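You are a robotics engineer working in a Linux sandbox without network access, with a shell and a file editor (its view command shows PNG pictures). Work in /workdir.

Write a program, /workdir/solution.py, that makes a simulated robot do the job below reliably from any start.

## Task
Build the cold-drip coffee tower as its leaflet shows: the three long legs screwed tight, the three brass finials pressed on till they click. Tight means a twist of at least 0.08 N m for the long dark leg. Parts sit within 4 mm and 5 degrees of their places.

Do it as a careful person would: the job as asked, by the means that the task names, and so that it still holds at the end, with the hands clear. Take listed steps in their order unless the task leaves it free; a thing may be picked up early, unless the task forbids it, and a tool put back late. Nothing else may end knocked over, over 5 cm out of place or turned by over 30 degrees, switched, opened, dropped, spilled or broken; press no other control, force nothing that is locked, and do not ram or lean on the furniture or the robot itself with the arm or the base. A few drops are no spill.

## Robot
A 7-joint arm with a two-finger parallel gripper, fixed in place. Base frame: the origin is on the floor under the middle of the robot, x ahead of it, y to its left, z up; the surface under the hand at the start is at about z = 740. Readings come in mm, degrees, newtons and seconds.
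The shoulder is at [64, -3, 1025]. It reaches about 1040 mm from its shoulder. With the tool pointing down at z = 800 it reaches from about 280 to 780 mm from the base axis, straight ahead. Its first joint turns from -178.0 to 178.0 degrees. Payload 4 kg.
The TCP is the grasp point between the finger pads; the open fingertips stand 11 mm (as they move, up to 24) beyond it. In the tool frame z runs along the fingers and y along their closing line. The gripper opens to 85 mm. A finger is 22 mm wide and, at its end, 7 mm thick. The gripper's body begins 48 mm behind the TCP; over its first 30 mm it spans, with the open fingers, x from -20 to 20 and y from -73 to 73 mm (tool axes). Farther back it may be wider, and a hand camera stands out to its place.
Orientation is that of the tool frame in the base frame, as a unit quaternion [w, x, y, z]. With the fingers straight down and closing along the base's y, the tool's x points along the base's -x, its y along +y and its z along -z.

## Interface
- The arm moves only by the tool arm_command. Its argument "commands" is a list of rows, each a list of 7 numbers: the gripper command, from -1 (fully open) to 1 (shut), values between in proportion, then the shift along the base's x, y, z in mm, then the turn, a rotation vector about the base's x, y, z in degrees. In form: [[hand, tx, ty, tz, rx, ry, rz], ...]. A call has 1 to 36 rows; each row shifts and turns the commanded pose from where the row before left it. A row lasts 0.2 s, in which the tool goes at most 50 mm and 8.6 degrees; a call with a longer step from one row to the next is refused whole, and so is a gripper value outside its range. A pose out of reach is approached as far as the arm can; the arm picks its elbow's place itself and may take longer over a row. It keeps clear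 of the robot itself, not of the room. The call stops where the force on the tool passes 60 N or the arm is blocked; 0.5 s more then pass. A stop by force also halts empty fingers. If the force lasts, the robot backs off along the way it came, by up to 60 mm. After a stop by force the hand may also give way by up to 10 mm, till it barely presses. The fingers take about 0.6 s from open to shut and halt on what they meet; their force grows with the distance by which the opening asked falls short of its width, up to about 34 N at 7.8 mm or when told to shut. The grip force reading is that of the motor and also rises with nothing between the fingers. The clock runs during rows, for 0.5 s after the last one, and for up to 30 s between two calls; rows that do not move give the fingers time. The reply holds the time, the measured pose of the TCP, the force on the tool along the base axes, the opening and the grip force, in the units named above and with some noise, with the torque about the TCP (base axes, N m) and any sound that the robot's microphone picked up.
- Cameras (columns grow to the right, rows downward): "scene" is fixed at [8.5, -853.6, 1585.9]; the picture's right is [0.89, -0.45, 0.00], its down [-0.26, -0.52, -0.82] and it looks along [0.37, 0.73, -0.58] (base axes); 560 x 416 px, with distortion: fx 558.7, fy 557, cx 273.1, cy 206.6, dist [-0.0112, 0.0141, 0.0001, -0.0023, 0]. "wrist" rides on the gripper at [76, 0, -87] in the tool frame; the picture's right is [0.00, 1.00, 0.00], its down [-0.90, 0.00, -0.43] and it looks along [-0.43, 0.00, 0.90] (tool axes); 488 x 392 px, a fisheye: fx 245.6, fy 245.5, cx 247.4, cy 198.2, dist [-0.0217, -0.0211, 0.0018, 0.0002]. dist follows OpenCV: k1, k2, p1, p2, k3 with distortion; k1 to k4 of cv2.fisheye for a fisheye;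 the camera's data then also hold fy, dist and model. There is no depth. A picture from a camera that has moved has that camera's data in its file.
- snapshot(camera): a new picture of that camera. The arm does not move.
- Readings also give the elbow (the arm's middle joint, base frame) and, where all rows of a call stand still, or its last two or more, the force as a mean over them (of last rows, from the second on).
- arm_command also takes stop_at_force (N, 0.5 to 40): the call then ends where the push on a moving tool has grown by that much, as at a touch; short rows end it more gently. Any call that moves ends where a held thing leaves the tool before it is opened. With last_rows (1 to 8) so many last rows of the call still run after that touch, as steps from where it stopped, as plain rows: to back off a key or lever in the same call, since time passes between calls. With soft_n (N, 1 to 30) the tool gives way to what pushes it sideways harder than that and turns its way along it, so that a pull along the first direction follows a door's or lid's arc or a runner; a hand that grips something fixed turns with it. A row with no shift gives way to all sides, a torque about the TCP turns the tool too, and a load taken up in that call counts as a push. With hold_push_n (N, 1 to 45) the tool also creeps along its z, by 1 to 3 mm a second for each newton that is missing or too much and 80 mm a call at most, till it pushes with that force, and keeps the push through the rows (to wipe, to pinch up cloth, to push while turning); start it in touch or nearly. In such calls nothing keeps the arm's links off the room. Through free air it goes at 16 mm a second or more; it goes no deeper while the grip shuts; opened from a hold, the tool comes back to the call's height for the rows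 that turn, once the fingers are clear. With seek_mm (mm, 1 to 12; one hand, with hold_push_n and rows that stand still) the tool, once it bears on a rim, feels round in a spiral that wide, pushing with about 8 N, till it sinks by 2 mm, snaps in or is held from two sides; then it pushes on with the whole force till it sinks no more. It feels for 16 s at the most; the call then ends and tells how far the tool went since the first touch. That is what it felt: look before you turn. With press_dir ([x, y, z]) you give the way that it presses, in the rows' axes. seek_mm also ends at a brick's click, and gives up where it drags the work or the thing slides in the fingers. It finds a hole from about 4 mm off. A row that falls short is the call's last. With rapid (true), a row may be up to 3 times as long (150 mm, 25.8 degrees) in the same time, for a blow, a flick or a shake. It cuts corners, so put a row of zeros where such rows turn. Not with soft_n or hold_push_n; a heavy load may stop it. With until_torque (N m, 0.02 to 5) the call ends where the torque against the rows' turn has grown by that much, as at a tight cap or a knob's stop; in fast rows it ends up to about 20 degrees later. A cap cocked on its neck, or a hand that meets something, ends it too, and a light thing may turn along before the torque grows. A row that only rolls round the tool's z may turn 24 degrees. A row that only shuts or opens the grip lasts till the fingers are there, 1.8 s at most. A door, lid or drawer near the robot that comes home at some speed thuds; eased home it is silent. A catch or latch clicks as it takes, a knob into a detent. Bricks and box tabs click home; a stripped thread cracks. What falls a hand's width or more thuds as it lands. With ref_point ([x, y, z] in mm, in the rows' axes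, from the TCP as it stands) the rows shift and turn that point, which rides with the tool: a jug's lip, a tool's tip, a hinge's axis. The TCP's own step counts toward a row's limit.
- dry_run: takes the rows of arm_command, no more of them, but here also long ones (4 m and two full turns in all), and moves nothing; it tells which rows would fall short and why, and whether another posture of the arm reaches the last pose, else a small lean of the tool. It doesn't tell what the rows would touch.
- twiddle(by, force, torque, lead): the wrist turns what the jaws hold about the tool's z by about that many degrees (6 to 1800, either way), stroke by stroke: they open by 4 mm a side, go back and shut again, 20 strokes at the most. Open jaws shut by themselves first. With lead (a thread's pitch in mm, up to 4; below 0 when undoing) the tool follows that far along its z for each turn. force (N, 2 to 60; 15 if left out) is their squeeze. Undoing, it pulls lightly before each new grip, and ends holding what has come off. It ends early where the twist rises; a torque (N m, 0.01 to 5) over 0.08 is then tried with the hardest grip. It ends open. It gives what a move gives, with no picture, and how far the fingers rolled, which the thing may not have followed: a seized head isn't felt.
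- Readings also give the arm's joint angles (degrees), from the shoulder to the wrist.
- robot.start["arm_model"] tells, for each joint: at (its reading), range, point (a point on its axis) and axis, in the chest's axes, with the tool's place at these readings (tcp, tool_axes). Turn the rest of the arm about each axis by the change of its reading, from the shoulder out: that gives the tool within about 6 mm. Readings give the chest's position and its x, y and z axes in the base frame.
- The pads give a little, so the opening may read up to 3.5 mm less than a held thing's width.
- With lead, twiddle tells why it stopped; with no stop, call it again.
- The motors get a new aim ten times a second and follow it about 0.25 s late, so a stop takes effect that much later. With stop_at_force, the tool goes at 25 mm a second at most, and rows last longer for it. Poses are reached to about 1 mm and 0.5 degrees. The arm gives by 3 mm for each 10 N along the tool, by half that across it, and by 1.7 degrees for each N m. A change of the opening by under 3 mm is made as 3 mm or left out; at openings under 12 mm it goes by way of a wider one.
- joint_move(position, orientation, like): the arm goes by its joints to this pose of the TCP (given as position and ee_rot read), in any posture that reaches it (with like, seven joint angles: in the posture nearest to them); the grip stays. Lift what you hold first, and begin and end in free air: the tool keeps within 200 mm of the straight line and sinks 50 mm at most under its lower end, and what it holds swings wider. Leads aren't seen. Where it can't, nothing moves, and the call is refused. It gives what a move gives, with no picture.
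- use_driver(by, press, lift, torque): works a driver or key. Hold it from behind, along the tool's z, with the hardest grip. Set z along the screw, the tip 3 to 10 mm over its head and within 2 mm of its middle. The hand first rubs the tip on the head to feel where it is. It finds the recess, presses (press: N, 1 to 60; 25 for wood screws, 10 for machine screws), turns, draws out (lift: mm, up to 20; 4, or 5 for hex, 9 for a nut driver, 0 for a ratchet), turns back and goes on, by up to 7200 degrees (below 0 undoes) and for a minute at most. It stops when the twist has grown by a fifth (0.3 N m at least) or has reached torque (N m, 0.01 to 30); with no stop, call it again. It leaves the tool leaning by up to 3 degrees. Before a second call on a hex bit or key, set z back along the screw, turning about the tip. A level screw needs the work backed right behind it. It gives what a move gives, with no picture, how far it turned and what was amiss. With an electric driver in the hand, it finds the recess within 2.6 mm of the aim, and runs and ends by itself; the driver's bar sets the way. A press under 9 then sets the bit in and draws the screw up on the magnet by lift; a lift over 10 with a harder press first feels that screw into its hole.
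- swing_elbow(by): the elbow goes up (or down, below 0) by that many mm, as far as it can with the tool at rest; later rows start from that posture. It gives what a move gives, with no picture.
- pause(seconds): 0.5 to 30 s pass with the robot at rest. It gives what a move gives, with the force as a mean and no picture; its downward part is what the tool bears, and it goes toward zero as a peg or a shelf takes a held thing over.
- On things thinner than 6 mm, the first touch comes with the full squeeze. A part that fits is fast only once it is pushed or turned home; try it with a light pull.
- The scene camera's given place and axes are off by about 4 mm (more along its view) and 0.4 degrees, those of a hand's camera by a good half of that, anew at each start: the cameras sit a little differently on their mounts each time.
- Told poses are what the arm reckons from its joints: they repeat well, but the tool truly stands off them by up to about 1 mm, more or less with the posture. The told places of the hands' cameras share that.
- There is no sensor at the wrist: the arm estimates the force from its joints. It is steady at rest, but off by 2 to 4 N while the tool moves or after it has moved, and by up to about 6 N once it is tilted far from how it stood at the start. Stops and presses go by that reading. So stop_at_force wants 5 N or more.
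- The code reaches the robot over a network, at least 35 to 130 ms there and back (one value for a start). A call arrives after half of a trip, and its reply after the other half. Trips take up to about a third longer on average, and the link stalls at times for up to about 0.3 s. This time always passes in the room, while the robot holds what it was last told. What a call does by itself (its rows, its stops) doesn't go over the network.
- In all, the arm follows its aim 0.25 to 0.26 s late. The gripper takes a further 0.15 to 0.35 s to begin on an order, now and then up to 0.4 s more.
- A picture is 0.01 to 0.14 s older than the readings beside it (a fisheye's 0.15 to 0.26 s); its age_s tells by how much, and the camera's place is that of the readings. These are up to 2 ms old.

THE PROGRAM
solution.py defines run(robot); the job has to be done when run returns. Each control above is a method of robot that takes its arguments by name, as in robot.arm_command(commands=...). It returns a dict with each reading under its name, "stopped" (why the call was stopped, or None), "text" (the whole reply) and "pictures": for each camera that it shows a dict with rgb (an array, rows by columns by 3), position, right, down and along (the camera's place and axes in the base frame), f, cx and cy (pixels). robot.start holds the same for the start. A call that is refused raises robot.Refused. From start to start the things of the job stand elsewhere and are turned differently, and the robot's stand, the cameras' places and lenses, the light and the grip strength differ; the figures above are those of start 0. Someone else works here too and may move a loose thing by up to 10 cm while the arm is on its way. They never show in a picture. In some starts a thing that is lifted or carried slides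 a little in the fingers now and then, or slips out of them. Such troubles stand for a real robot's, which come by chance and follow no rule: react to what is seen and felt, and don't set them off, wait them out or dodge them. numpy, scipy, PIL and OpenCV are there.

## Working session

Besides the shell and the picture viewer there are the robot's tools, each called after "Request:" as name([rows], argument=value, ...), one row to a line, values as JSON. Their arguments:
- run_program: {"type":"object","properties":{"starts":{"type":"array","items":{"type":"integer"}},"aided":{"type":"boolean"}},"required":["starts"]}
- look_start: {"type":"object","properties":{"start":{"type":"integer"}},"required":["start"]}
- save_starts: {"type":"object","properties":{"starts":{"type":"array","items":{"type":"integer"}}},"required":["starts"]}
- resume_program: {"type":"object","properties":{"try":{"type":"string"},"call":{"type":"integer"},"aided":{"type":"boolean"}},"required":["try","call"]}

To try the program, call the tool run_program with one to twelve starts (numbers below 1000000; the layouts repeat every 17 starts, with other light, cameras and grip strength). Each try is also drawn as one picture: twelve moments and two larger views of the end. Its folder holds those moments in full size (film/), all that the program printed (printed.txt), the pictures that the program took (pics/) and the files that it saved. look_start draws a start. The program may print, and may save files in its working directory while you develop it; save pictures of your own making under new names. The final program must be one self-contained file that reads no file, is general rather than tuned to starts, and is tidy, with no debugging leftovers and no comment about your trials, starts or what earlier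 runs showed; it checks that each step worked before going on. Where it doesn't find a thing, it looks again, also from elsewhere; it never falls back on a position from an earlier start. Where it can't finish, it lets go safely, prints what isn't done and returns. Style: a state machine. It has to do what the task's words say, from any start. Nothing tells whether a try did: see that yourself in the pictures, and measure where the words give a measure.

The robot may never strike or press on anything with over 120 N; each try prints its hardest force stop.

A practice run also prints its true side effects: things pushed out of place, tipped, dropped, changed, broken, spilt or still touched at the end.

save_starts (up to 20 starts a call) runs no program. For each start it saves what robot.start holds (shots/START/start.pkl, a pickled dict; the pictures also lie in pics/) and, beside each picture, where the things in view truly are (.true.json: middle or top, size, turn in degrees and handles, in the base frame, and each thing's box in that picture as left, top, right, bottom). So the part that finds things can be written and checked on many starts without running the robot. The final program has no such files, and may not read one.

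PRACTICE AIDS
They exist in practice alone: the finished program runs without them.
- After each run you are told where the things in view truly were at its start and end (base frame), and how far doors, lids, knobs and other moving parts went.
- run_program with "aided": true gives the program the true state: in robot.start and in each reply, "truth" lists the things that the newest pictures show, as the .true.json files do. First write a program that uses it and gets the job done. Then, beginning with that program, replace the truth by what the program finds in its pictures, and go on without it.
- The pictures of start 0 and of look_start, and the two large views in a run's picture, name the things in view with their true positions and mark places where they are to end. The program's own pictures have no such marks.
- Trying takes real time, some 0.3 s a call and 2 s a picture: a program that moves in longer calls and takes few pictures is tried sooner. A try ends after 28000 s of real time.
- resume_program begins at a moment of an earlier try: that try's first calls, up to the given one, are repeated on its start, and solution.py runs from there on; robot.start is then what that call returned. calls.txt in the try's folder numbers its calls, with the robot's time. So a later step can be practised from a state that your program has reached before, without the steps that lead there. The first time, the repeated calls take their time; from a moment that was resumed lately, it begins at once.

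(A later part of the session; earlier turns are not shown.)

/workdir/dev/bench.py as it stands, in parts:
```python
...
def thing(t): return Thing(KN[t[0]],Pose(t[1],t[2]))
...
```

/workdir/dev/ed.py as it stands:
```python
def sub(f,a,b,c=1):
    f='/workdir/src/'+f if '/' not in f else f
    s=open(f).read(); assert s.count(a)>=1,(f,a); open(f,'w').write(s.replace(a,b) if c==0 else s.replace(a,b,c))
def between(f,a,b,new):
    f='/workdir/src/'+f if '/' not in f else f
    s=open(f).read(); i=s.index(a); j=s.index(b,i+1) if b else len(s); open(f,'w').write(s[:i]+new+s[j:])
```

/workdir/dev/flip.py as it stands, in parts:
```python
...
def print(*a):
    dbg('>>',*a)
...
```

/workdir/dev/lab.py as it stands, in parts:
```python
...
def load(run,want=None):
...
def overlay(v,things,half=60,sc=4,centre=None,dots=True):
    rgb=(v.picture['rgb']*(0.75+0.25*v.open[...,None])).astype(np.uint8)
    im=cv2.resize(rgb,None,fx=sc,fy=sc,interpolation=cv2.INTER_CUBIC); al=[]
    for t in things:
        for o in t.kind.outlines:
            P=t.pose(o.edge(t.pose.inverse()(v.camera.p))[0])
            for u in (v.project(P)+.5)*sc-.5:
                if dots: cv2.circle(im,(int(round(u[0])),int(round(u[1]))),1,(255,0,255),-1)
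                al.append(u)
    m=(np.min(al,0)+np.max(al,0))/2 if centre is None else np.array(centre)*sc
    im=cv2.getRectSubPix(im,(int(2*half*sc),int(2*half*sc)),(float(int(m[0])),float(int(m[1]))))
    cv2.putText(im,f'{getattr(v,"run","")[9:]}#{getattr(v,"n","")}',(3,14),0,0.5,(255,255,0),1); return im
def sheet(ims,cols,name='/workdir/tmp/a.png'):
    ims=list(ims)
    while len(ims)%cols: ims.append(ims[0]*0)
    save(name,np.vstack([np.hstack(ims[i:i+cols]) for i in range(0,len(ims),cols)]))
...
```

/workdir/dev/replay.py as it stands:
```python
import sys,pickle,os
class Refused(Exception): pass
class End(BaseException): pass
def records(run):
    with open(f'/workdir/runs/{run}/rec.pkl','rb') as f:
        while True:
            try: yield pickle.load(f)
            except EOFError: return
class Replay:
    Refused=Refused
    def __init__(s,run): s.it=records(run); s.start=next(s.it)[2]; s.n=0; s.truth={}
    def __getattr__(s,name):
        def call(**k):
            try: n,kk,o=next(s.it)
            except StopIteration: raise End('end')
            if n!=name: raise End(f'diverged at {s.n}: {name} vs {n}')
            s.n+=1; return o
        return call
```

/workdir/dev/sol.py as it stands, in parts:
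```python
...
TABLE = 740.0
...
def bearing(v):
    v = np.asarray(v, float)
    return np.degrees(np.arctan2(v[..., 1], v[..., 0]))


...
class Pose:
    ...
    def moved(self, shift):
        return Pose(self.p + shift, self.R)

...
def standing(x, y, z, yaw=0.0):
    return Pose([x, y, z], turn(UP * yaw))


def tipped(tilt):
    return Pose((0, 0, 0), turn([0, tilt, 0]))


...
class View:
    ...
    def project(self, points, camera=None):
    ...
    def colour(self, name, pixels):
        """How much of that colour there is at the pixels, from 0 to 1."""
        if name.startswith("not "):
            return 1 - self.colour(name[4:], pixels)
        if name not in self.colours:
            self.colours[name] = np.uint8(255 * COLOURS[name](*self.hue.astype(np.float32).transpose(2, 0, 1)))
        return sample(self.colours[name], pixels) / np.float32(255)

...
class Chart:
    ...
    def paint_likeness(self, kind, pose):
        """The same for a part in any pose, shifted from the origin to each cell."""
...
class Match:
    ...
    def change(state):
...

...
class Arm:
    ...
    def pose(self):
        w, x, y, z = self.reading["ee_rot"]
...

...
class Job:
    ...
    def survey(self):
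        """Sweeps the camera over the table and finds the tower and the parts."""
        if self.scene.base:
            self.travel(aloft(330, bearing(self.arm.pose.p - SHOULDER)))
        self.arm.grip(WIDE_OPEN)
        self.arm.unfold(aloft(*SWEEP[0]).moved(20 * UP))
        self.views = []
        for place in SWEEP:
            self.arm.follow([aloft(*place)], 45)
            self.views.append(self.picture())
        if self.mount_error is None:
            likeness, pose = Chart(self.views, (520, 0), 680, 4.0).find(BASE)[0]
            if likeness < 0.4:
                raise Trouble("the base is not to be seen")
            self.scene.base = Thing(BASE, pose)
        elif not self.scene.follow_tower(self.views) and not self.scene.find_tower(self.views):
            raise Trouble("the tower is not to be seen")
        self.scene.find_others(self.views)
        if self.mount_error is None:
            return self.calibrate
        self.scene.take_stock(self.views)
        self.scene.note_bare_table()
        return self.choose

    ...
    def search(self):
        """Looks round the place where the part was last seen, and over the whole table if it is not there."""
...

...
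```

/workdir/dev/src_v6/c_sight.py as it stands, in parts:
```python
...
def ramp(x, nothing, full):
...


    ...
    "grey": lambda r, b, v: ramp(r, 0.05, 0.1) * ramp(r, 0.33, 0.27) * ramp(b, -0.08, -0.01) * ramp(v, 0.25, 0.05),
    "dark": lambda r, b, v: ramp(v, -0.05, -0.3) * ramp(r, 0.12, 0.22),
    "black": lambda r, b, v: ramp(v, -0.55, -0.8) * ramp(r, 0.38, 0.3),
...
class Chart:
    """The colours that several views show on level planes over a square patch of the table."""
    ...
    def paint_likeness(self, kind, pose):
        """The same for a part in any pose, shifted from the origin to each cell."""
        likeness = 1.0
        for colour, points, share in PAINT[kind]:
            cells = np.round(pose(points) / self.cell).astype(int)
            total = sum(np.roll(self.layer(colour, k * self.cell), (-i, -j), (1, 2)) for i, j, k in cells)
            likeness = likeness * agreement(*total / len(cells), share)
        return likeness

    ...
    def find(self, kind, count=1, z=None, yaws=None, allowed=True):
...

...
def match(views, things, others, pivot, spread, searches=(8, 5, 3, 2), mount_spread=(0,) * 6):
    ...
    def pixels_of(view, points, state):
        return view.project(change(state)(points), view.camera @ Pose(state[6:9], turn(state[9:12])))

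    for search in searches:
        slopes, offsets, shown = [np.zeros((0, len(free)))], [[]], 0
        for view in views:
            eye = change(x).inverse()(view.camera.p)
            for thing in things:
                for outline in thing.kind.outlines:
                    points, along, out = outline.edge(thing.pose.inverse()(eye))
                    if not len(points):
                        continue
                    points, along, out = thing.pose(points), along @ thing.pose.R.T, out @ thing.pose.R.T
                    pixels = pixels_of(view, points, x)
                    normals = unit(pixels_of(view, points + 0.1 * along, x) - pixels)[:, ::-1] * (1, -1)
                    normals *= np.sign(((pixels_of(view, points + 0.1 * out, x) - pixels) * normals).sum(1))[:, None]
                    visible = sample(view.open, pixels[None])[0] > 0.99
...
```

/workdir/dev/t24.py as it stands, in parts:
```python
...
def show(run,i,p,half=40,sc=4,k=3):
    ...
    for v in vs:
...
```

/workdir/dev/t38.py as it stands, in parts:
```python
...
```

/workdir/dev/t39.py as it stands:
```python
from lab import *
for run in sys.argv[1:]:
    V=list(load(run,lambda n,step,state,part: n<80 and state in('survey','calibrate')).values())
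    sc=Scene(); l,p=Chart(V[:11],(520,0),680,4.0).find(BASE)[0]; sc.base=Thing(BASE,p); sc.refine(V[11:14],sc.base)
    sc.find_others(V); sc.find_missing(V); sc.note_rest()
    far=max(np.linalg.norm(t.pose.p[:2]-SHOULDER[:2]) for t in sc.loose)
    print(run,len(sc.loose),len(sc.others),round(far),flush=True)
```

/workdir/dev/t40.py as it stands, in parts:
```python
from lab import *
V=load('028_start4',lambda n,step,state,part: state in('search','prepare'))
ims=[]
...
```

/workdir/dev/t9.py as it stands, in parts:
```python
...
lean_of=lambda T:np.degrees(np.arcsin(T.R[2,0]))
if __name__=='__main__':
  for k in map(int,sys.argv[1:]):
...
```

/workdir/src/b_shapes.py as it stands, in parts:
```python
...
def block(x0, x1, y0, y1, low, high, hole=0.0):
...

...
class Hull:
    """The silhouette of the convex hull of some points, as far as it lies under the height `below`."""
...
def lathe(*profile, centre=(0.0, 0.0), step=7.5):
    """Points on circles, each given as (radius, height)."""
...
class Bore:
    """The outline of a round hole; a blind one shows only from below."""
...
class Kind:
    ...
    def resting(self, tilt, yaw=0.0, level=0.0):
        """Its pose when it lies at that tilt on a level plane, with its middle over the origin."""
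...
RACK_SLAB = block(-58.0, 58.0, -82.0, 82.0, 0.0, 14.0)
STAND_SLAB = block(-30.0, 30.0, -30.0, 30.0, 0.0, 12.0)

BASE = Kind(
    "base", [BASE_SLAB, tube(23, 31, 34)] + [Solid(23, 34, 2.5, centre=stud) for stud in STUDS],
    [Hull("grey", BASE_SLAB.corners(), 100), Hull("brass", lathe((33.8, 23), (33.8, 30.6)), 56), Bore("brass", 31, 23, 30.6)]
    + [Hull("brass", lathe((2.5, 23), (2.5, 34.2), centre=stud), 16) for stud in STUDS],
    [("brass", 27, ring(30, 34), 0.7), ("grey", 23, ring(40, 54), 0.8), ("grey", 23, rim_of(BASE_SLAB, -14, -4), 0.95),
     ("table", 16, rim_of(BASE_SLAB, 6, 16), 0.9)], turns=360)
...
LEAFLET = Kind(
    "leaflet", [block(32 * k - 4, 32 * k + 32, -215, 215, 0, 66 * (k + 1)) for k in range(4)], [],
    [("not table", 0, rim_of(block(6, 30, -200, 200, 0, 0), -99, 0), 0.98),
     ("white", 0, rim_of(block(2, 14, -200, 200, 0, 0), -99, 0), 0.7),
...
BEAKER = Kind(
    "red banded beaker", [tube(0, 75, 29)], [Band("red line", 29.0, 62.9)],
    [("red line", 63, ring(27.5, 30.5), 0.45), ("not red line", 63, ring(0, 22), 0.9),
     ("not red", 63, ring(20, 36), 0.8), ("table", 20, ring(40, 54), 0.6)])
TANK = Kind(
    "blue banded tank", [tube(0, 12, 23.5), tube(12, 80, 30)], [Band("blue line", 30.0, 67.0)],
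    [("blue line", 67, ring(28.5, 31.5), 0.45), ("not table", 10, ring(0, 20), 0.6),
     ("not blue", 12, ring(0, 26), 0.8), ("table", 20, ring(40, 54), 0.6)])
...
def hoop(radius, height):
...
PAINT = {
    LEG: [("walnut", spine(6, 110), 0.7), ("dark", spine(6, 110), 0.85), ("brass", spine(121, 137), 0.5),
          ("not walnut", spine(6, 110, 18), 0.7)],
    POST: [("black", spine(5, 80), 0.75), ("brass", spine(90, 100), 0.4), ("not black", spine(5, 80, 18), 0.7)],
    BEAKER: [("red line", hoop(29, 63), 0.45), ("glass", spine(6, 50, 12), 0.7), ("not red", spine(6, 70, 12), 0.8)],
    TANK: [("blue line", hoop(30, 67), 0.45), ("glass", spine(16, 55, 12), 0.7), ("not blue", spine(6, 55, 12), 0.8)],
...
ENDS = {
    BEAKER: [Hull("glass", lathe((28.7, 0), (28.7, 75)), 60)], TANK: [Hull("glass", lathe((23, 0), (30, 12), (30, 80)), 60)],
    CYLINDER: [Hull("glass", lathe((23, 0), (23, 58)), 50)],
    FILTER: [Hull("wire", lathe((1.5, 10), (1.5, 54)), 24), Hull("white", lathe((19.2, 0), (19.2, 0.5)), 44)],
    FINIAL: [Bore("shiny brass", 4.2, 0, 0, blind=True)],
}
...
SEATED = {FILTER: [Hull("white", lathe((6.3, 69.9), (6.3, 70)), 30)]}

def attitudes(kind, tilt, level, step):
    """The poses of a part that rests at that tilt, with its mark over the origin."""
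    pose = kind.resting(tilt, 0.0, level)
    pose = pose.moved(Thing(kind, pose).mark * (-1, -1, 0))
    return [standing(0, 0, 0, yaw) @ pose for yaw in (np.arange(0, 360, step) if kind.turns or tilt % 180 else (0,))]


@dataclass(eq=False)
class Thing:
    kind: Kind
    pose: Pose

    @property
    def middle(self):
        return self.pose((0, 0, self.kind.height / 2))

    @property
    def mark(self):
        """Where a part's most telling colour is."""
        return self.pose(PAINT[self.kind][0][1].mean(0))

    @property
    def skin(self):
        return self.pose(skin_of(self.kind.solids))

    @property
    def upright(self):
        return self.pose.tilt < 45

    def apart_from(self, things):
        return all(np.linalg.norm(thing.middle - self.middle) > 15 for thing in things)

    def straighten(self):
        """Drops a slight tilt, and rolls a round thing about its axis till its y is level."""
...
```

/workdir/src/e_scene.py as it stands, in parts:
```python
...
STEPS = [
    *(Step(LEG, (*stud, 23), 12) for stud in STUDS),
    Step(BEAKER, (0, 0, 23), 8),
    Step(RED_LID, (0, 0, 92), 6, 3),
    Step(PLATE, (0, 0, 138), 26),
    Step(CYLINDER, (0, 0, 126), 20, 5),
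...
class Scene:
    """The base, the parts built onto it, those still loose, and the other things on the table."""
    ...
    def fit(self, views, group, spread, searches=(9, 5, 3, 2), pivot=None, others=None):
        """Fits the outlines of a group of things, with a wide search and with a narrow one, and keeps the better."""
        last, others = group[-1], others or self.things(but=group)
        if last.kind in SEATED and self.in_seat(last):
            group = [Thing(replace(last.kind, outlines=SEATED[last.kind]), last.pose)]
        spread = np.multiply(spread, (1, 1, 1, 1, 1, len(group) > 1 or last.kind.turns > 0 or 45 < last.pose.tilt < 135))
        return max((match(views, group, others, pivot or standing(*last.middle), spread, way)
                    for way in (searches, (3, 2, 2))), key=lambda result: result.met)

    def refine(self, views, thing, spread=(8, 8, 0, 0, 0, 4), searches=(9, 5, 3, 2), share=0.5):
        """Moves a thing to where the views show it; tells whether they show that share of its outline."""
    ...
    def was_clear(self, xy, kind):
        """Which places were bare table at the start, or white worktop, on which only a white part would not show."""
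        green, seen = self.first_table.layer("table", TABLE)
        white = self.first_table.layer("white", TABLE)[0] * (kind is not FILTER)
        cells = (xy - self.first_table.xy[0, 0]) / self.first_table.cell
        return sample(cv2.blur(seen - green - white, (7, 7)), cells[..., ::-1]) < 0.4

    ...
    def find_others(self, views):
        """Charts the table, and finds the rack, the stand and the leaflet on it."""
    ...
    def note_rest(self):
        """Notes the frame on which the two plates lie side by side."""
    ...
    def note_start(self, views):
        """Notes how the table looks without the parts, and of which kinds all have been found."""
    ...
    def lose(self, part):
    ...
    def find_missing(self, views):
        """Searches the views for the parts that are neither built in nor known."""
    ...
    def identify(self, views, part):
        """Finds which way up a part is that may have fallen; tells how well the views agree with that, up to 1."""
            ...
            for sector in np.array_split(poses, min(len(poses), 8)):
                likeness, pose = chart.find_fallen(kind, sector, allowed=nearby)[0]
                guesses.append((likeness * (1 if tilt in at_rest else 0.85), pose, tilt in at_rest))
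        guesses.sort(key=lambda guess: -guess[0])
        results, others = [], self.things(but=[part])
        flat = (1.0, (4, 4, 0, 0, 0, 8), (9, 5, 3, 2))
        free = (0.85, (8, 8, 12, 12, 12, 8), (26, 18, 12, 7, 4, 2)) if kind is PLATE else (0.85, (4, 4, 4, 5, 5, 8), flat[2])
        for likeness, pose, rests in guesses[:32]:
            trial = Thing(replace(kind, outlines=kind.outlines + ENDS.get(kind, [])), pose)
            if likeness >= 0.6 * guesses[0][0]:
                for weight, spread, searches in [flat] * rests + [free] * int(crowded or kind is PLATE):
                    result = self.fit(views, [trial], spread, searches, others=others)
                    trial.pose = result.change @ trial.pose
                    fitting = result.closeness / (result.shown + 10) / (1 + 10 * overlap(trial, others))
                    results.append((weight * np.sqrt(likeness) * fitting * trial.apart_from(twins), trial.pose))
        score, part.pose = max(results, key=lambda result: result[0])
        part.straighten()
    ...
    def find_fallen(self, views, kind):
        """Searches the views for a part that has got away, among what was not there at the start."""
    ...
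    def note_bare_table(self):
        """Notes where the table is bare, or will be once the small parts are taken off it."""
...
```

View /workdir/tmp/a.png

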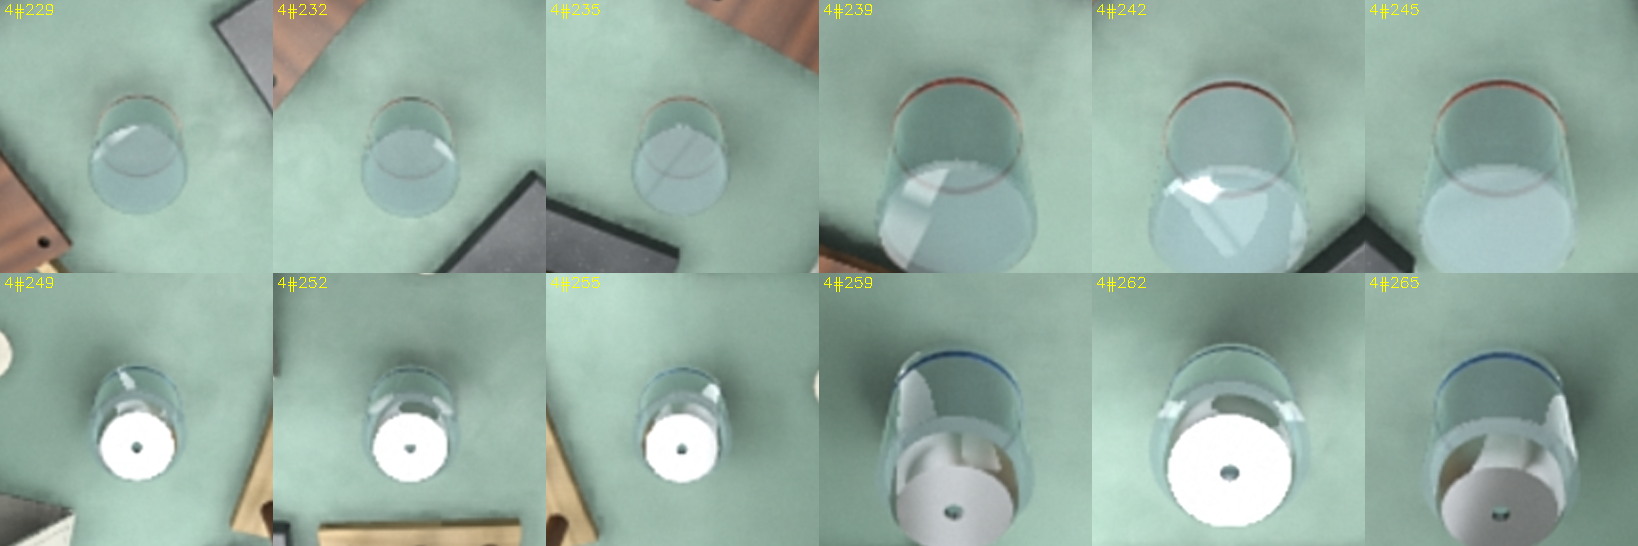

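```bash
cd /workdir/dev; cat > /tmp/e.py <<'E'
from ed import *
sub('b_shapes.py','''

def attitudes(''','''
# The colours and the outlines of glasses that stand upside down, when their bands hardly show.
UPTURNED = {
    BEAKER: ([("glass", hoop(23, 0), 0.85), ("glass", hoop(10, 0), 0.85), ("not glass", hoop(38, 0), 0.75)],
             [Hull("glass", lathe((28.7, 0), (28.7, 1)), 60)]),
    TANK: ([("steel", hoop(16, 0), 0.95), ("not steel", hoop(32, 0), 0.7), ("glass", hoop(28, 14), 0.4)],
           [Hull("steel", lathe((23.2, 0), (23.2, 1)), 60)]),
}


def attitudes(''')
sub('b_shapes.py','''class Thing:
    kind: Kind
    pose: Pose

''','''class Thing:
    """A thing of some kind in some pose; `shown_by` holds outlines that stand in for its usual ones."""
    kind: Kind
    pose: Pose
    shown_by: list = None

    @property
    def looks(self):
        """Its colours and its outlines."""
        if self.kind in UPTURNED and self.pose.tilt > 170:
            return UPTURNED[self.kind]
        return PAINT.get(self.kind), self.kind.outlines

    @property
    def outlines(self):
        return self.shown_by or self.looks[1]

''')
sub('c_sight.py','''    "dark": lambda''','''    "steel": lambda r, b, v: ramp(r, 0.08, 0.12) * ramp(r, 0.33, 0.27) * ramp(b, -0.07, -0.02),
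    "dark": lambda''')
sub('c_sight.py','for colour, points, share in PAINT[kind]:','for colour, points, share in Thing(kind, pose).looks[0]:')
sub('c_sight.py','for outline in thing.kind.outlines:','for outline in thing.outlines:')
sub('e_scene.py','group = [Thing(replace(last.kind, outlines=SEATED[last.kind]), last.pose)]','group = [replace(last, shown_by=SEATED[last.kind])]')
sub('e_scene.py','trial = Thing(replace(kind, outlines=kind.outlines + ENDS.get(kind, [])), pose)','trial = Thing(kind, pose, Thing(kind, pose).outlines + ENDS.get(kind, []))')
E
PYTHONPATH=. python /tmp/e.py; sed -i 's/for o in t.kind.outlines:/for o in t.outlines:/' lab.py; ./build.sh; cat > t41.py <<'E'
from lab import *
def first_scene(run):
    V=list(load(run,lambda n,step,state,part: n<80 and state in('survey','calibrate')).values())
    sc=Scene(); l,p=Chart(V[:11],(520,0),680,4.0).find(BASE)[0]; sc.base=Thing(BASE,p); sc.refine(V[11:14],sc.base)
    sc.find_others(V); sc.find_missing(V); sc.note_rest(); sc.note_bare_table(); sc.note_start(V); return sc
def build(sc,n):
    for st in STEPS[:n]:
        seat=sc.seat(); part=min([t for t in sc.loose if t.kind is st.kind],key=lambda t:np.linalg.norm(t.pose.p-seat.p)); part.pose=seat; sc.loose.remove(part); sc.built.append(part)
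_id=Scene.identify
def ident(s,views,part):
    m=part.middle; r=_id(s,views,part); print('   id',m,f'{r:.2f}',part.middle,round(part.pose.tilt),round(bearing(part.pose.R[:,2]))); return r
Scene.identify=ident
def trial(run,n,kind,search,exam,also=()):
    sc=first_scene(run); build(sc,n)
    for k in (*also,kind): sc.lose([t for t in sc.loose if t.kind is k][0])
    V=load(run,lambda n,*a: search[0]<n<=search[1] or exam[0]<n<=exam[1])
    S=[v for n,v in V.items() if search[0]<n<=search[1]]; E=[v for n,v in V.items() if exam[0]<n<=exam[1]]
    sc.upset[kind]=S[0].camera.p; print(run,kind.name,len(S),len(E)); sc.find_fallen(S,kind)
    L=[t for t in sc.loose if t.kind is kind]
    if L and E: print('  examine'); sc.identify(E,L[0]); print('  hover',sc.fit(E[:1],L,(4,4,0,0,0,2)))
if __name__=='__main__':
    trial('028_start4',0,BEAKER,(225,235),(235,245),[TANK])
    trial('028_start4',0,TANK,(245,255),(255,265),[BEAKER])
    trial('027_start15',15,TANK,(1491,1501),(0,0))
    trial('027_start15',15,TANK,(1501,1537),(0,0))
E
python t41.py | cut -c1-120 | grep -v '^  *\['
```

```text
028_start4 red banded beaker 3 3
   id [524.96 364.16 777.5 ] 0.38 [525.28 364.07 777.5 ] 180 0
   id [653.96  67.16 777.5 ] 0.10 [653.26  53.04 777.5 ] 180 0
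   id [398.96 715.16 777.5 ] 0.20 [400.12 714.2  777.5 ] 180 0
  examine
   id [525.28 364.07 777.5 ] 0.33 [524.88 364.25 777.5 ] 180 0
  hover Match(change=Pose(p=array([-1.75, -0.82,  0.  ]), R=array([[1., 0., 0.],
028_start4 blue banded tank 3 3
   id [656.96  16.16 780.  ] 0.46 [657.05  15.88 780.  ] 180 0
   id [ 800.96 -247.84  800.  ] 0.28 [ 803.82 -266.1   780.  ] 0 0
   id [ 836.96 -280.84  800.  ] 0.37 [ 830.56 -326.25  770.  ] 90 130
  examine
   id [657.05  15.88 780.  ] 0.29 [658.69  16.01 780.  ] 180 0
  hover Match(change=Pose(p=array([-2.5 , -2.29,  0.  ]), R=array([[1., 0., 0.],
027_start15 blue banded tank 3 0
   id [457.3  265.86 780.  ] 0.46 [458.99 267.52 780.  ] 180 0
   id [538.3  223.86 800.  ] 0.04 [530.21 249.29 804.63] 177 127
   id [541.3  193.86 780.  ] 0.05 [538.41 195.13 804.52] 172 25
027_start15 blue banded tank 11 0
   id [457.3  268.86 780.  ] 0.51 [458.15 267.44 780.  ] 180 0
```

```bash
cd /workdir/dev; cat > t42.py <<'E'
from lab import *
V=load('028_start4',lambda n,step,state,part: n>225); ims=[]
sc=Scene(); sc.base=Thing(BASE,standing(0,0,0))
for kind,c,ns in ((BEAKER,(525.3,364.1),(229,232,235,239,242,245)),(TANK,(657.1,15.9),(249,252,255,259,262,265))):
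    for extra in (0,1):
      for vs in (ns[:3],ns[3:]):
        th=Thing(kind,standing(*c,740+kind.height)@tipped(180)); views=[V[n] for n in vs]
        if extra: th.shown_by=th.outlines+ENDS[kind]
        r=sc.fit(views,[th],(4,4,0,0,0,0)); r2=sc.fit(views,[th],(4,4,5,0,0,0))
        ch=Chart(views,c,120,1.5); lk=ch.paint_likeness(kind,attitudes(kind,180,TABLE,5)[0])
        cl=[float(np.mean([v.colour(col,v.project([th.pose(P)])) for v in views])) for col,P,s in th.looks[0]]
        print(kind.name,extra,vs,r.met,r.shown,round(r.closeness),r.change.p,'|',r2.met,r2.change.p,'lk',lk.max().round(2),np.round(cl,2))
    th=Thing(kind,standing(*c,740+kind.height)@tipped(180)); th.shown_by=th.outlines+ENDS[kind]
    ims+=[overlay(V[n],[th],65,2.1) for n in ns]
sheet(ims,6)
E
python t42.py
```

```text
red banded beaker 0 (229, 232, 235) 115 180 97 [-0.08 -0.31  0.  ] | 122 [-0.09 -0.51 -0.71] lk 0.82 [0.62 0.85 1.  ]
red banded beaker 0 (239, 242, 245) 83 180 70 [-0.12  0.24  0.  ] | 111 [-0.02 -0.2  -0.88] lk 1.04 [0.76 0.9  0.98]
red banded beaker 1 (229, 232, 235) 192 360 157 [ 0.01 -0.1   0.  ] | 198 [ 0.03 -0.48 -0.99] lk 0.82 [0.62 0.85 1.  ]
red banded beaker 1 (239, 242, 245) 147 360 118 [-0.33  0.06  0.  ] | 171 [-0.05 -0.2  -0.83] lk 1.04 [0.76 0.9  0.98]
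blue banded tank 0 (249, 252, 255) 163 180 151 [-0.19  0.02  0.  ] | 164 [-0.29 -0.   -0.51] lk 1.1 [1.   1.   0.39]
blue banded tank 0 (259, 262, 265) 60 180 49 [0.73 2.04 0.  ] | 107 [ 0.38  0.28 -2.99] lk 1.16 [1.   0.95 0.45]
blue banded tank 1 (249, 252, 255) 191 360 161 [0.01 0.   0.  ] | 186 [-0.9  -0.07 -4.44] lk 1.1 [1.   1.   0.39]
blue banded tank 1 (259, 262, 265) 120 360 94 [1.27 0.85 0.  ] | 202 [ 0.38  0.31 -2.81] lk 1.16 [1.   0.95 0.45]
```

View /workdir/tmp/a.png

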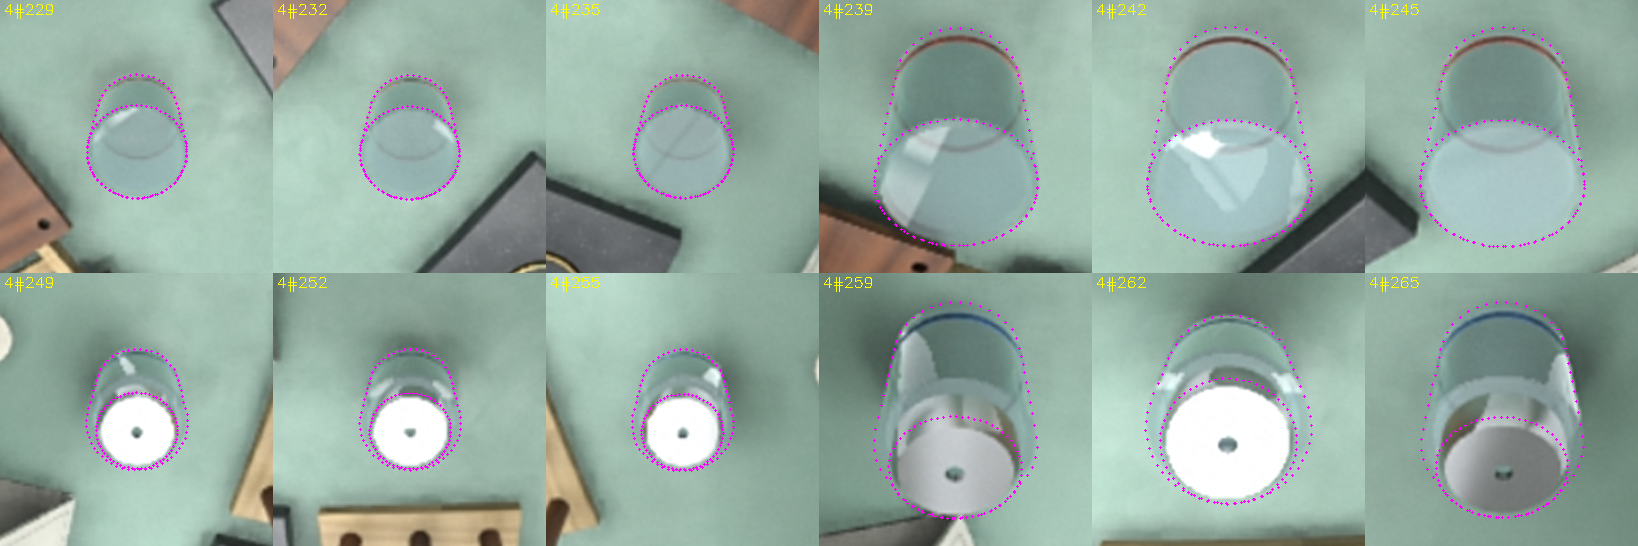

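```bash
cd /workdir/dev; cat > t42.py <<'E'
from lab import *
V=load('028_start4',lambda n,step,state,part: n>225); V.update({n+1000:v for n,v in load('028_start16',lambda n,*a: 212<n<222).items()}); V.update(load('027_start15',lambda n,*a: 1491<n<1502))
sc=Scene(); sc.base=Thing(BASE,standing(0,0,0))
def test(kind,sets,name,out):
    s=''
    for c,vs in sets:
        th=Thing(kind,standing(*c,740+kind.height)@tipped(180),out); r=sc.fit([V[n] for n in vs],[th],(4,4,0,0,0,0))
        h=sc.fit([V[vs[1]]],[th],(4,4,0,0,0,0))
        s+=f' | {r.closeness/(r.shown+10):.2f} {r.change.p[:2].round(1)} {np.linalg.norm(h.change.p):.1f}'
    print(name,s)
B=[((525.3,364.1),(229,232,235)),((525.3,364.1),(239,242,245)),((512,395),(1215,1218,1221))]
T=[((657.1,15.9),(249,252,255)),((657.1,15.9),(259,262,265)),((458,267),(1495,1498,1501))]
for r in (28.2,28.7): 
  for z in ((0,.3),(.7,1),(0,3)): test(BEAKER,B,f'{r} {z}',[Hull('glass',lathe((r,z[0]),(r,z[1])),60)])
test(BEAKER,B,'band',[Hull('glass',lathe((28.7,.7),(28.7,1)),60),*BEAKER.outlines])
for r in (21.5,22,22.5):
    test(TANK,T,f'{r} disc',[Hull('steel',lathe((r,0),(r,.3)),60)])
    test(TANK,T,f'{r} collar',[Hull('steel',lathe((r,0),(r+.5,12)),60)])
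test(TANK,T,'hole',[Hull('steel',lathe((22,0),(22,.3)),60),Bore('steel',2.8,0,0)])
E
python t42.py
```

```text
28.2 (0, 0.3)  | 0.54 [ 0.  -0.3] 1.4 | 0.38 [-1.   0.5] 1.0 | 0.32 [-0.6 -0.4] 1.5
28.2 (0.7, 1)  | 0.54 [-0.  -0.4] 1.5 | 0.39 [-0.1 -0. ] 0.4 | 0.34 [ 0.1 -1.3] 0.8
28.2 (0, 3)  | 0.58 [-0.  -0.5] 2.3 | 0.49 [ 0.  -0.1] 0.2 | 0.39 [ 0.2 -0.8] 2.2
28.7 (0, 0.3)  | 0.52 [-0.  -0.2] 2.1 | 0.36 [-0.5  0.5] 0.8 | 0.31 [-0.8 -1.3] 3.2
28.7 (0.7, 1)  | 0.54 [-0.1 -0.4] 2.4 | 0.45 [-0.1 -0.1] 0.2 | 0.32 [-0.  -1.4] 2.4
28.7 (0, 3)  | 0.51 [-0.2 -0.5] 2.9 | 0.47 [-0.1 -0.1] 0.2 | 0.31 [ 0.6 -0.1] 3.1
band  | 0.49 [ 0.  -0.4] 1.0 | 0.51 [-0.2 -0.2] 0.7 | 0.44 [ 0.7 -0.1] 0.9
21.5 disc  | 0.88 [-0.  0.] 0.1 | 0.63 [0.1 0.2] 0.3 | 0.84 [ 0.2 -0.1] 0.3
21.5 collar  | 0.59 [ 0.1 -0. ] 1.0 | 0.47 [0.2 0.4] 0.7 | 0.65 [-0.1 -0.1] 0.6
22 disc  | 0.86 [-0.  0.] 0.1 | 0.52 [0.  0.2] 0.3 | 0.80 [ 0.2 -0.1] 0.4
22 collar  | 0.56 [0.2 0.1] 1.3 | 0.39 [0.8 0.5] 1.4 | 0.64 [-0.  -0.1] 0.6
22.5 disc  | 0.85 [-0.  0.] 0.1 | 0.31 [ 0.2 -0.2] 0.4 | 0.78 [ 0.2 -0.1] 0.4
22.5 collar  | 0.52 [0.5 0.1] 1.4 | 0.37 [1.2 0.8] 1.5 | 0.54 [ 0.4 -0.2] 0.7
hole  | 0.80 [-0.  0.] 0.1 | 0.50 [0.1 0.3] 0.4 | 0.71 [ 0.2 -0.1] 0.4
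```

```bash
cd /workdir/dev; cat > /tmp/e.py <<'E'
from ed import *
sub('b_shapes.py','[Hull("glass", lathe((28.7, 0), (28.7, 1)), 60)]),','[Hull("glass", lathe((28.2, 0), (28.2, 3)), 60), *BEAKER.outlines]),')
sub('b_shapes.py','lathe((23.2, 0), (23.2, 1)), 60)','lathe((21.5, 0), (21.5, 0.3)), 60)')
between('b_shapes.py','''    @property
    def looks(self):''','''    @property
    def middle(self):''','''    @property
    def upturned(self):
        return self.kind in UPTURNED and self.pose.tilt > 170

    @property
    def paint(self):
        return UPTURNED[self.kind][0] if self.upturned else PAINT[self.kind]

    @property
    def outlines(self):
        return UPTURNED[self.kind][1] if self.upturned else self.shown_by or self.kind.outlines

''')
sub('c_sight.py','Thing(kind, pose).looks[0]','Thing(kind, pose).paint')
sub('e_scene.py','Thing(kind, pose, Thing(kind, pose).outlines + ENDS.get(kind, []))','Thing(kind, pose, kind.outlines + ENDS.get(kind, []))')
E
PYTHONPATH=. python /tmp/e.py; ./build.sh; python t41.py | cut -c1-120 | grep -v '^  *\[\|hover'; cat > t43.py <<'E'
# all recorded close looks at glasses: identify again
from t41 import *
import re
for run in sys.argv[1:]:
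    log=open(f'/workdir/runs/{run}/log.txt').read()
    for m in re.finditer(r'#(\d+) t=\d+ \[(\d+)\] prepare (red banded beaker|blue banded tank).*\n    identify .* from \[([^\]]*)\] score (\S+) middle \[([^\]]*)\] tilt (\d+) heading (\S+)',log):
        n=int(m[1]); kind=KN[m[3]]; V=list(load(run,lambda k,st,state,part: n<k<n+16 and state=='prepare').values())[:3]
        sc=Scene(); sc.base=Thing(BASE,standing(0,0,0)); mid=np.array(m[6].split(),float)
        part=Thing(kind,kind.resting(int(m[7]),float(m[8]),TABLE).moved((*mid[:2],0))); sc.loose=[part]
        print(run,kind.name[:4],'was',m[5],mid,m[7],m[8],end=''); sc.identify(V,part)
E
python t43.py 028_start16 028_start4 027_start7 $(cd ../runs; grep -lE "identify (red banded|blue banded)" 02[45]*/log.txt | cut -d/ -f1)
```

```text
028_start4 red banded beaker 3 3
   id [524.96 364.16 777.5 ] 0.44 [525.29 363.65 777.5 ] 180 0
   id [653.96  67.16 777.5 ] 0.06 [650.65  53.18 777.63] 179 22
   id [398.96 715.16 777.5 ] 0.15 [400.12 715.9  777.5 ] 180 0
  examine
   id [525.29 363.65 777.5 ] 0.54 [525.14 363.88 777.5 ] 180 0
028_start4 blue banded tank 3 3
   id [656.96  16.16 780.  ] 0.92 [657.09  15.94 780.  ] 180 0
   id [ 800.96 -247.84  800.  ] 0.28 [ 803.82 -266.1   780.  ] 0 0
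   id [ 836.96 -280.84  800.  ] 0.37 [ 830.56 -326.25  770.  ] 90 130
  examine
   id [657.09  15.94 780.  ] 0.68 [657.22  16.11 780.  ] 180 0
027_start15 blue banded tank 3 0
   id [457.3  265.86 780.  ] 0.91 [458.2  266.93 780.  ] 180 0
   id [538.3  223.86 800.  ] 0.05 [531.93 248.86 803.  ] 180 0
   id [541.3  193.86 780.  ] 0.05 [531.42 194.95 803.  ] 180 0
027_start15 blue banded tank 11 0
   id [457.3  268.86 780.  ] 0.82 [458.3  267.25 780.  ] 180 0
028_start16 red  was 0.38 [512.8 394.9 777.5] 180 0   id [512.8 394.9 777.5] 0.51 [512.65 394.89 777.5 ] 180 0
028_start16 blue was 0.44 [376.8 344.7 770. ] 90 152   id [376.8 344.7 770. ] 0.44 [376.79 344.74 770.  ] 90 152
028_start16 red  was 0.43 [518.2 391.1 769. ] 90 -30   id [518.2 391.1 769. ] 0.43 [518.17 391.13 769.  ] 90 -30
028_start16 red  was 0.51 [512.4 394.9 777.5] 0 0   id [512.4 394.9 777.5] 0.52 [512.41 394.86 777.5 ] 0 0
028_start16 blue was 0.55 [408.  330.4 780. ] 0 0   id [408.  330.4 780. ] 0.55 [407.99 330.41 780.  ] 0 0
027_start7 red  was 0.48 [666.9 224.  769. ] 90 4   id [666.9 224.  769. ] 0.48 [666.89 223.92 769.  ] 90 4
027_start7 red  was 0.55 [650.4 138.  769. ] 90 105   id [650.4 138.  769. ] 0.55 [650.42 138.   769.  ] 90 105
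027_start7 red  was 0.41 [649.  137.6 777.5] 0 0   id [649.  137.6 777.5] 0.41 [649.01 137.56 777.5 ] 0 0
027_start7 blue was 0.66 [300.5 290.2 780. ] 0 0   id [300.5 290.2 780. ] 0.65 [300.47 290.25 780.  ] 0 0
024_start5 red  was 0.51 [452.5 396.9 778.2] 73 149   id [452.5 396.9 778.7] 0.17 [455.68 396.34 769.  ] 90 144
024_start5 red  was 0.43 [455.7 396.1 776.5] 77 153   id [455.7  396.1  776.69] 0.16 [457.83 395.66 769.  ] 90 146
024_start5 red  was 0.44 [454.5 397.  777.1] 76 154   id [454.5  397.   777.21] 0.17 [456.65 397.03 769.  ] 90 146
024_start5 red  was 0.44 [450.3 396.8 777.9] 74 151   id [450.3  396.8  778.21] 0.15 [453.47 396.38 769.  ] 90 143
024_start5 red  was 0.43 [450.8 397.4 776.9] 76 156   id [450.8  397.4  777.21] 0.14 [453.16 398.48 769.  ] 90 147
024_start5 red  was 0.44 [449.9 397.9 776.4] 76 157   id [449.9  397.9  777.21] 0.15 [452.07 400.34 769.  ] 90 149
024_start5 red  was 0.44 [447.9 399.3 776.8] 76 159   id [447.9  399.3  777.21] 0.18 [448.08 396.54 769.  ] 90 165
024_start5 red  was 0.43 [447.1 398.9 776.3] 76 160   id [447.1  398.9  777.21] 0.17 [446.97 396.33 769.  ] 90 165
024_start5 red  was 0.44 [444.4 399.2 776.1] 77 162   id [444.4  399.2  776.69] 0.19 [446.22 400.37 769.  ] 90 151
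024_start5 red  was 0.44 [444.5 398.1 775.7] 78 161   id [444.5  398.1  776.16] 0.19 [446.13 399.81 769.  ] 90 151
024_start5 red  was 0.46 [437.7 399.9 776.1] 77 164   id [437.7  399.9  776.69] 0.15 [437.66 399.26 769.  ] 90 136
024_start5 red  was 0.49 [437.2 399.8 772.3] 84 171   id [437.2  399.8  772.76] 0.25 [436.82 399.53 769.  ] 90 174
024_start5 red  was 0.56 [459.2 393.7 769. ] 90 160   id [459.2 393.7 769. ] 0.58 [459.17 393.7  769.  ] 90 160
024_start5 red  was 0.46 [538.5 361.  769. ] 90 120   id [538.5 361.  769. ] 0.47 [538.52 360.97 769.  ] 90 120
024_start5 red  was 0.46 [538.8 361.5 777.5] 0 0   id [538.8 361.5 777.5] 0.46 [538.8  361.51 777.5 ] 0 0
024_start9 red  was 0.51 [780.1 281.2 777.5] 0 0   id [780.1 281.2 777.5] 0.50 [780.12 281.2  777.5 ] 0 0
024_start9 red  was 0.41 [439.6 269.4 777.5] 0 0   id [439.6 269.4 777.5] 0.41 [439.61 269.43 777.5 ] 0 0
025_start12 red  was 0.39 [722.  378.9 769. ] 90 74   id [722.  378.9 769. ] 0.40 [722.01 378.93 769.  ] 90 74
025_start12 red  was 0.45 [497.2 392.2 769. ] 90 119   id [497.2 392.2 769. ] 0.44 [497.3 392.2 769. ] 90 119
025_start12 red  was 0.46 [502.2 397.3 778.3] 0 0   id [502.2 397.3 777.5] 0.44 [502.17 397.15 777.5 ] 0 0
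025_start4 red  was 0.50 [447.1 365.3 777.5] 0 0   id [447.1 365.3 777.5] 0.50 [447.11 365.27 777.5 ] 0 0
```

```bash
cd /workdir/dev; sed -i 's/cells\[..., ::-1\]) < 0.4/cells[..., ::-1]) < 0.25/' ../src/e_scene.py; ./build.sh; python t38.py 027_start10 028_start4
```

```text
18 11
18 11
```

View /workdir/tmp/a.png

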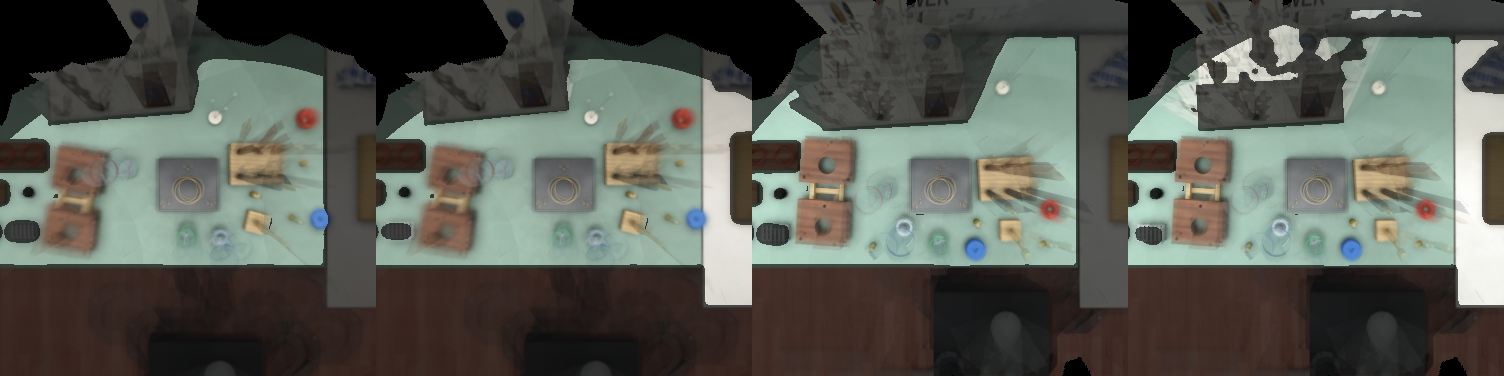

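```bash
cd /workdir/dev; cat > /tmp/e.py <<'E'
from ed import *
sub('b_shapes.py','''    "leaflet", [block(32 * k - 4, 32 * k + 32, -215, 215, 0, 66 * (k + 1)) for k in range(4)], [],
''','''    "leaflet", [block(32 * k - 4, 32 * k + 32, -215, 215, 0, 66 * (k + 1)) for k in range(4)] + [BEHIND_LEAFLET], [],
''')
sub('b_shapes.py','''STAND_SLAB = block(-30.0, 30.0, -30.0, 30.0, 0.0, 12.0)
''','''STAND_SLAB = block(-30.0, 30.0, -30.0, 30.0, 0.0, 12.0)
BEHIND_LEAFLET = block(110.0, 380.0, -270.0, 270.0, 0.0, 1.0)
''')
E
PYTHONPATH=. python /tmp/e.py; ./build.sh; (python t39.py 025_start1 025_start3 025_start4 025_start8 025_start12 025_start16 024_start0 024_start5 > /tmp/a.txt; python t9.py 0 4 9 10 >> /tmp/a.txt) & python t39.py 024_start9 023_start14 027_start13 027_start15 027_start10 027_start11 027_start2 019_start6 027_start7; python t30.py "[(k,i,6) for k in (0,3) for i in (0,3,6,7,12,15,17)]"; wait; cat /tmp/a.txt;  cat hook.py drop2_tail.py > drop2.py; cd ..; dev/build.sh drop2
```

```text
024_start9 18 4 807
023_start14 18 4 797
027_start13 18 4 701
027_start15 18 4 760
027_start10 18 4 808
027_start11 18 4 762
027_start2 18 4 689
019_start6 18 4 686
027_start7 18 4 732
0 0 6 long leg [638 170] 90 44  t90 t0 OK 9s
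0 3 6 red band [340 217] 180 -128  t90 t0 OK 3s
0 6 6 green fl [479 282] 99 86  t99 t0 OK 5s
0 7 6 filter d [353 132] 102 36  push t102 t0 OK 21s
0 12 6 brass fi [287 193] 90 17  t90 t0 OK 6s
0 15 6 blue ban [607 285] 90 -88  t90 t0 OK 17s
0 17 6 valve pi [360 -77] 86 70  t86 seat OK 4s
3 0 6 long leg [592 189] 90 -6  push t90 t0 OK 58s
3 3 6 red band [440 385] 90 -167  t0 OK 1s
3 6 6 green fl [477 248] 99 -88  mv push t99 t0 OK 73s
3 7 6 filter d [482  49] 102 62  t102 t0 OK 4s
3 12 6 brass fi [566 193] 90 102  t90 t0 OK 16s
3 15 6 blue ban [445 322] 90 129  t0 OK 2s
3 17 6 valve pi [397 170] 86 -107  t86 seat OK 2s
025_start1 18 4 681
025_start3 18 4 785
025_start4 18 4 713
025_start8 18 4 766
025_start12 18 4 781
025_start16 18 4 787
024_start0 18 4 676
024_start5 18 4 702
0: 3:-8 4:-15 5:8 L5 !shelf5 L5 !shelf11 12:-8 13:-8 14:-8 29s
4: 3:-8 4:-15 L5 !shelf5 7:8 L5 !shelf11 12:-15 13:-8 16:-8 31s
9: [early brass f] 0:8 [3 relay 15] 3:-8 !shelf3 4:-8 5:22 L5 !shelf5 6:-8 7:15 8:8 L0 !shelf11 12:15 13:-8 !shelf14 15:8 16:8 17:15 33s
10: 1:8 2:8 3:-8 4:22 L5 !shelf5 7:15 L5 !shelf11 17:15 25s
```

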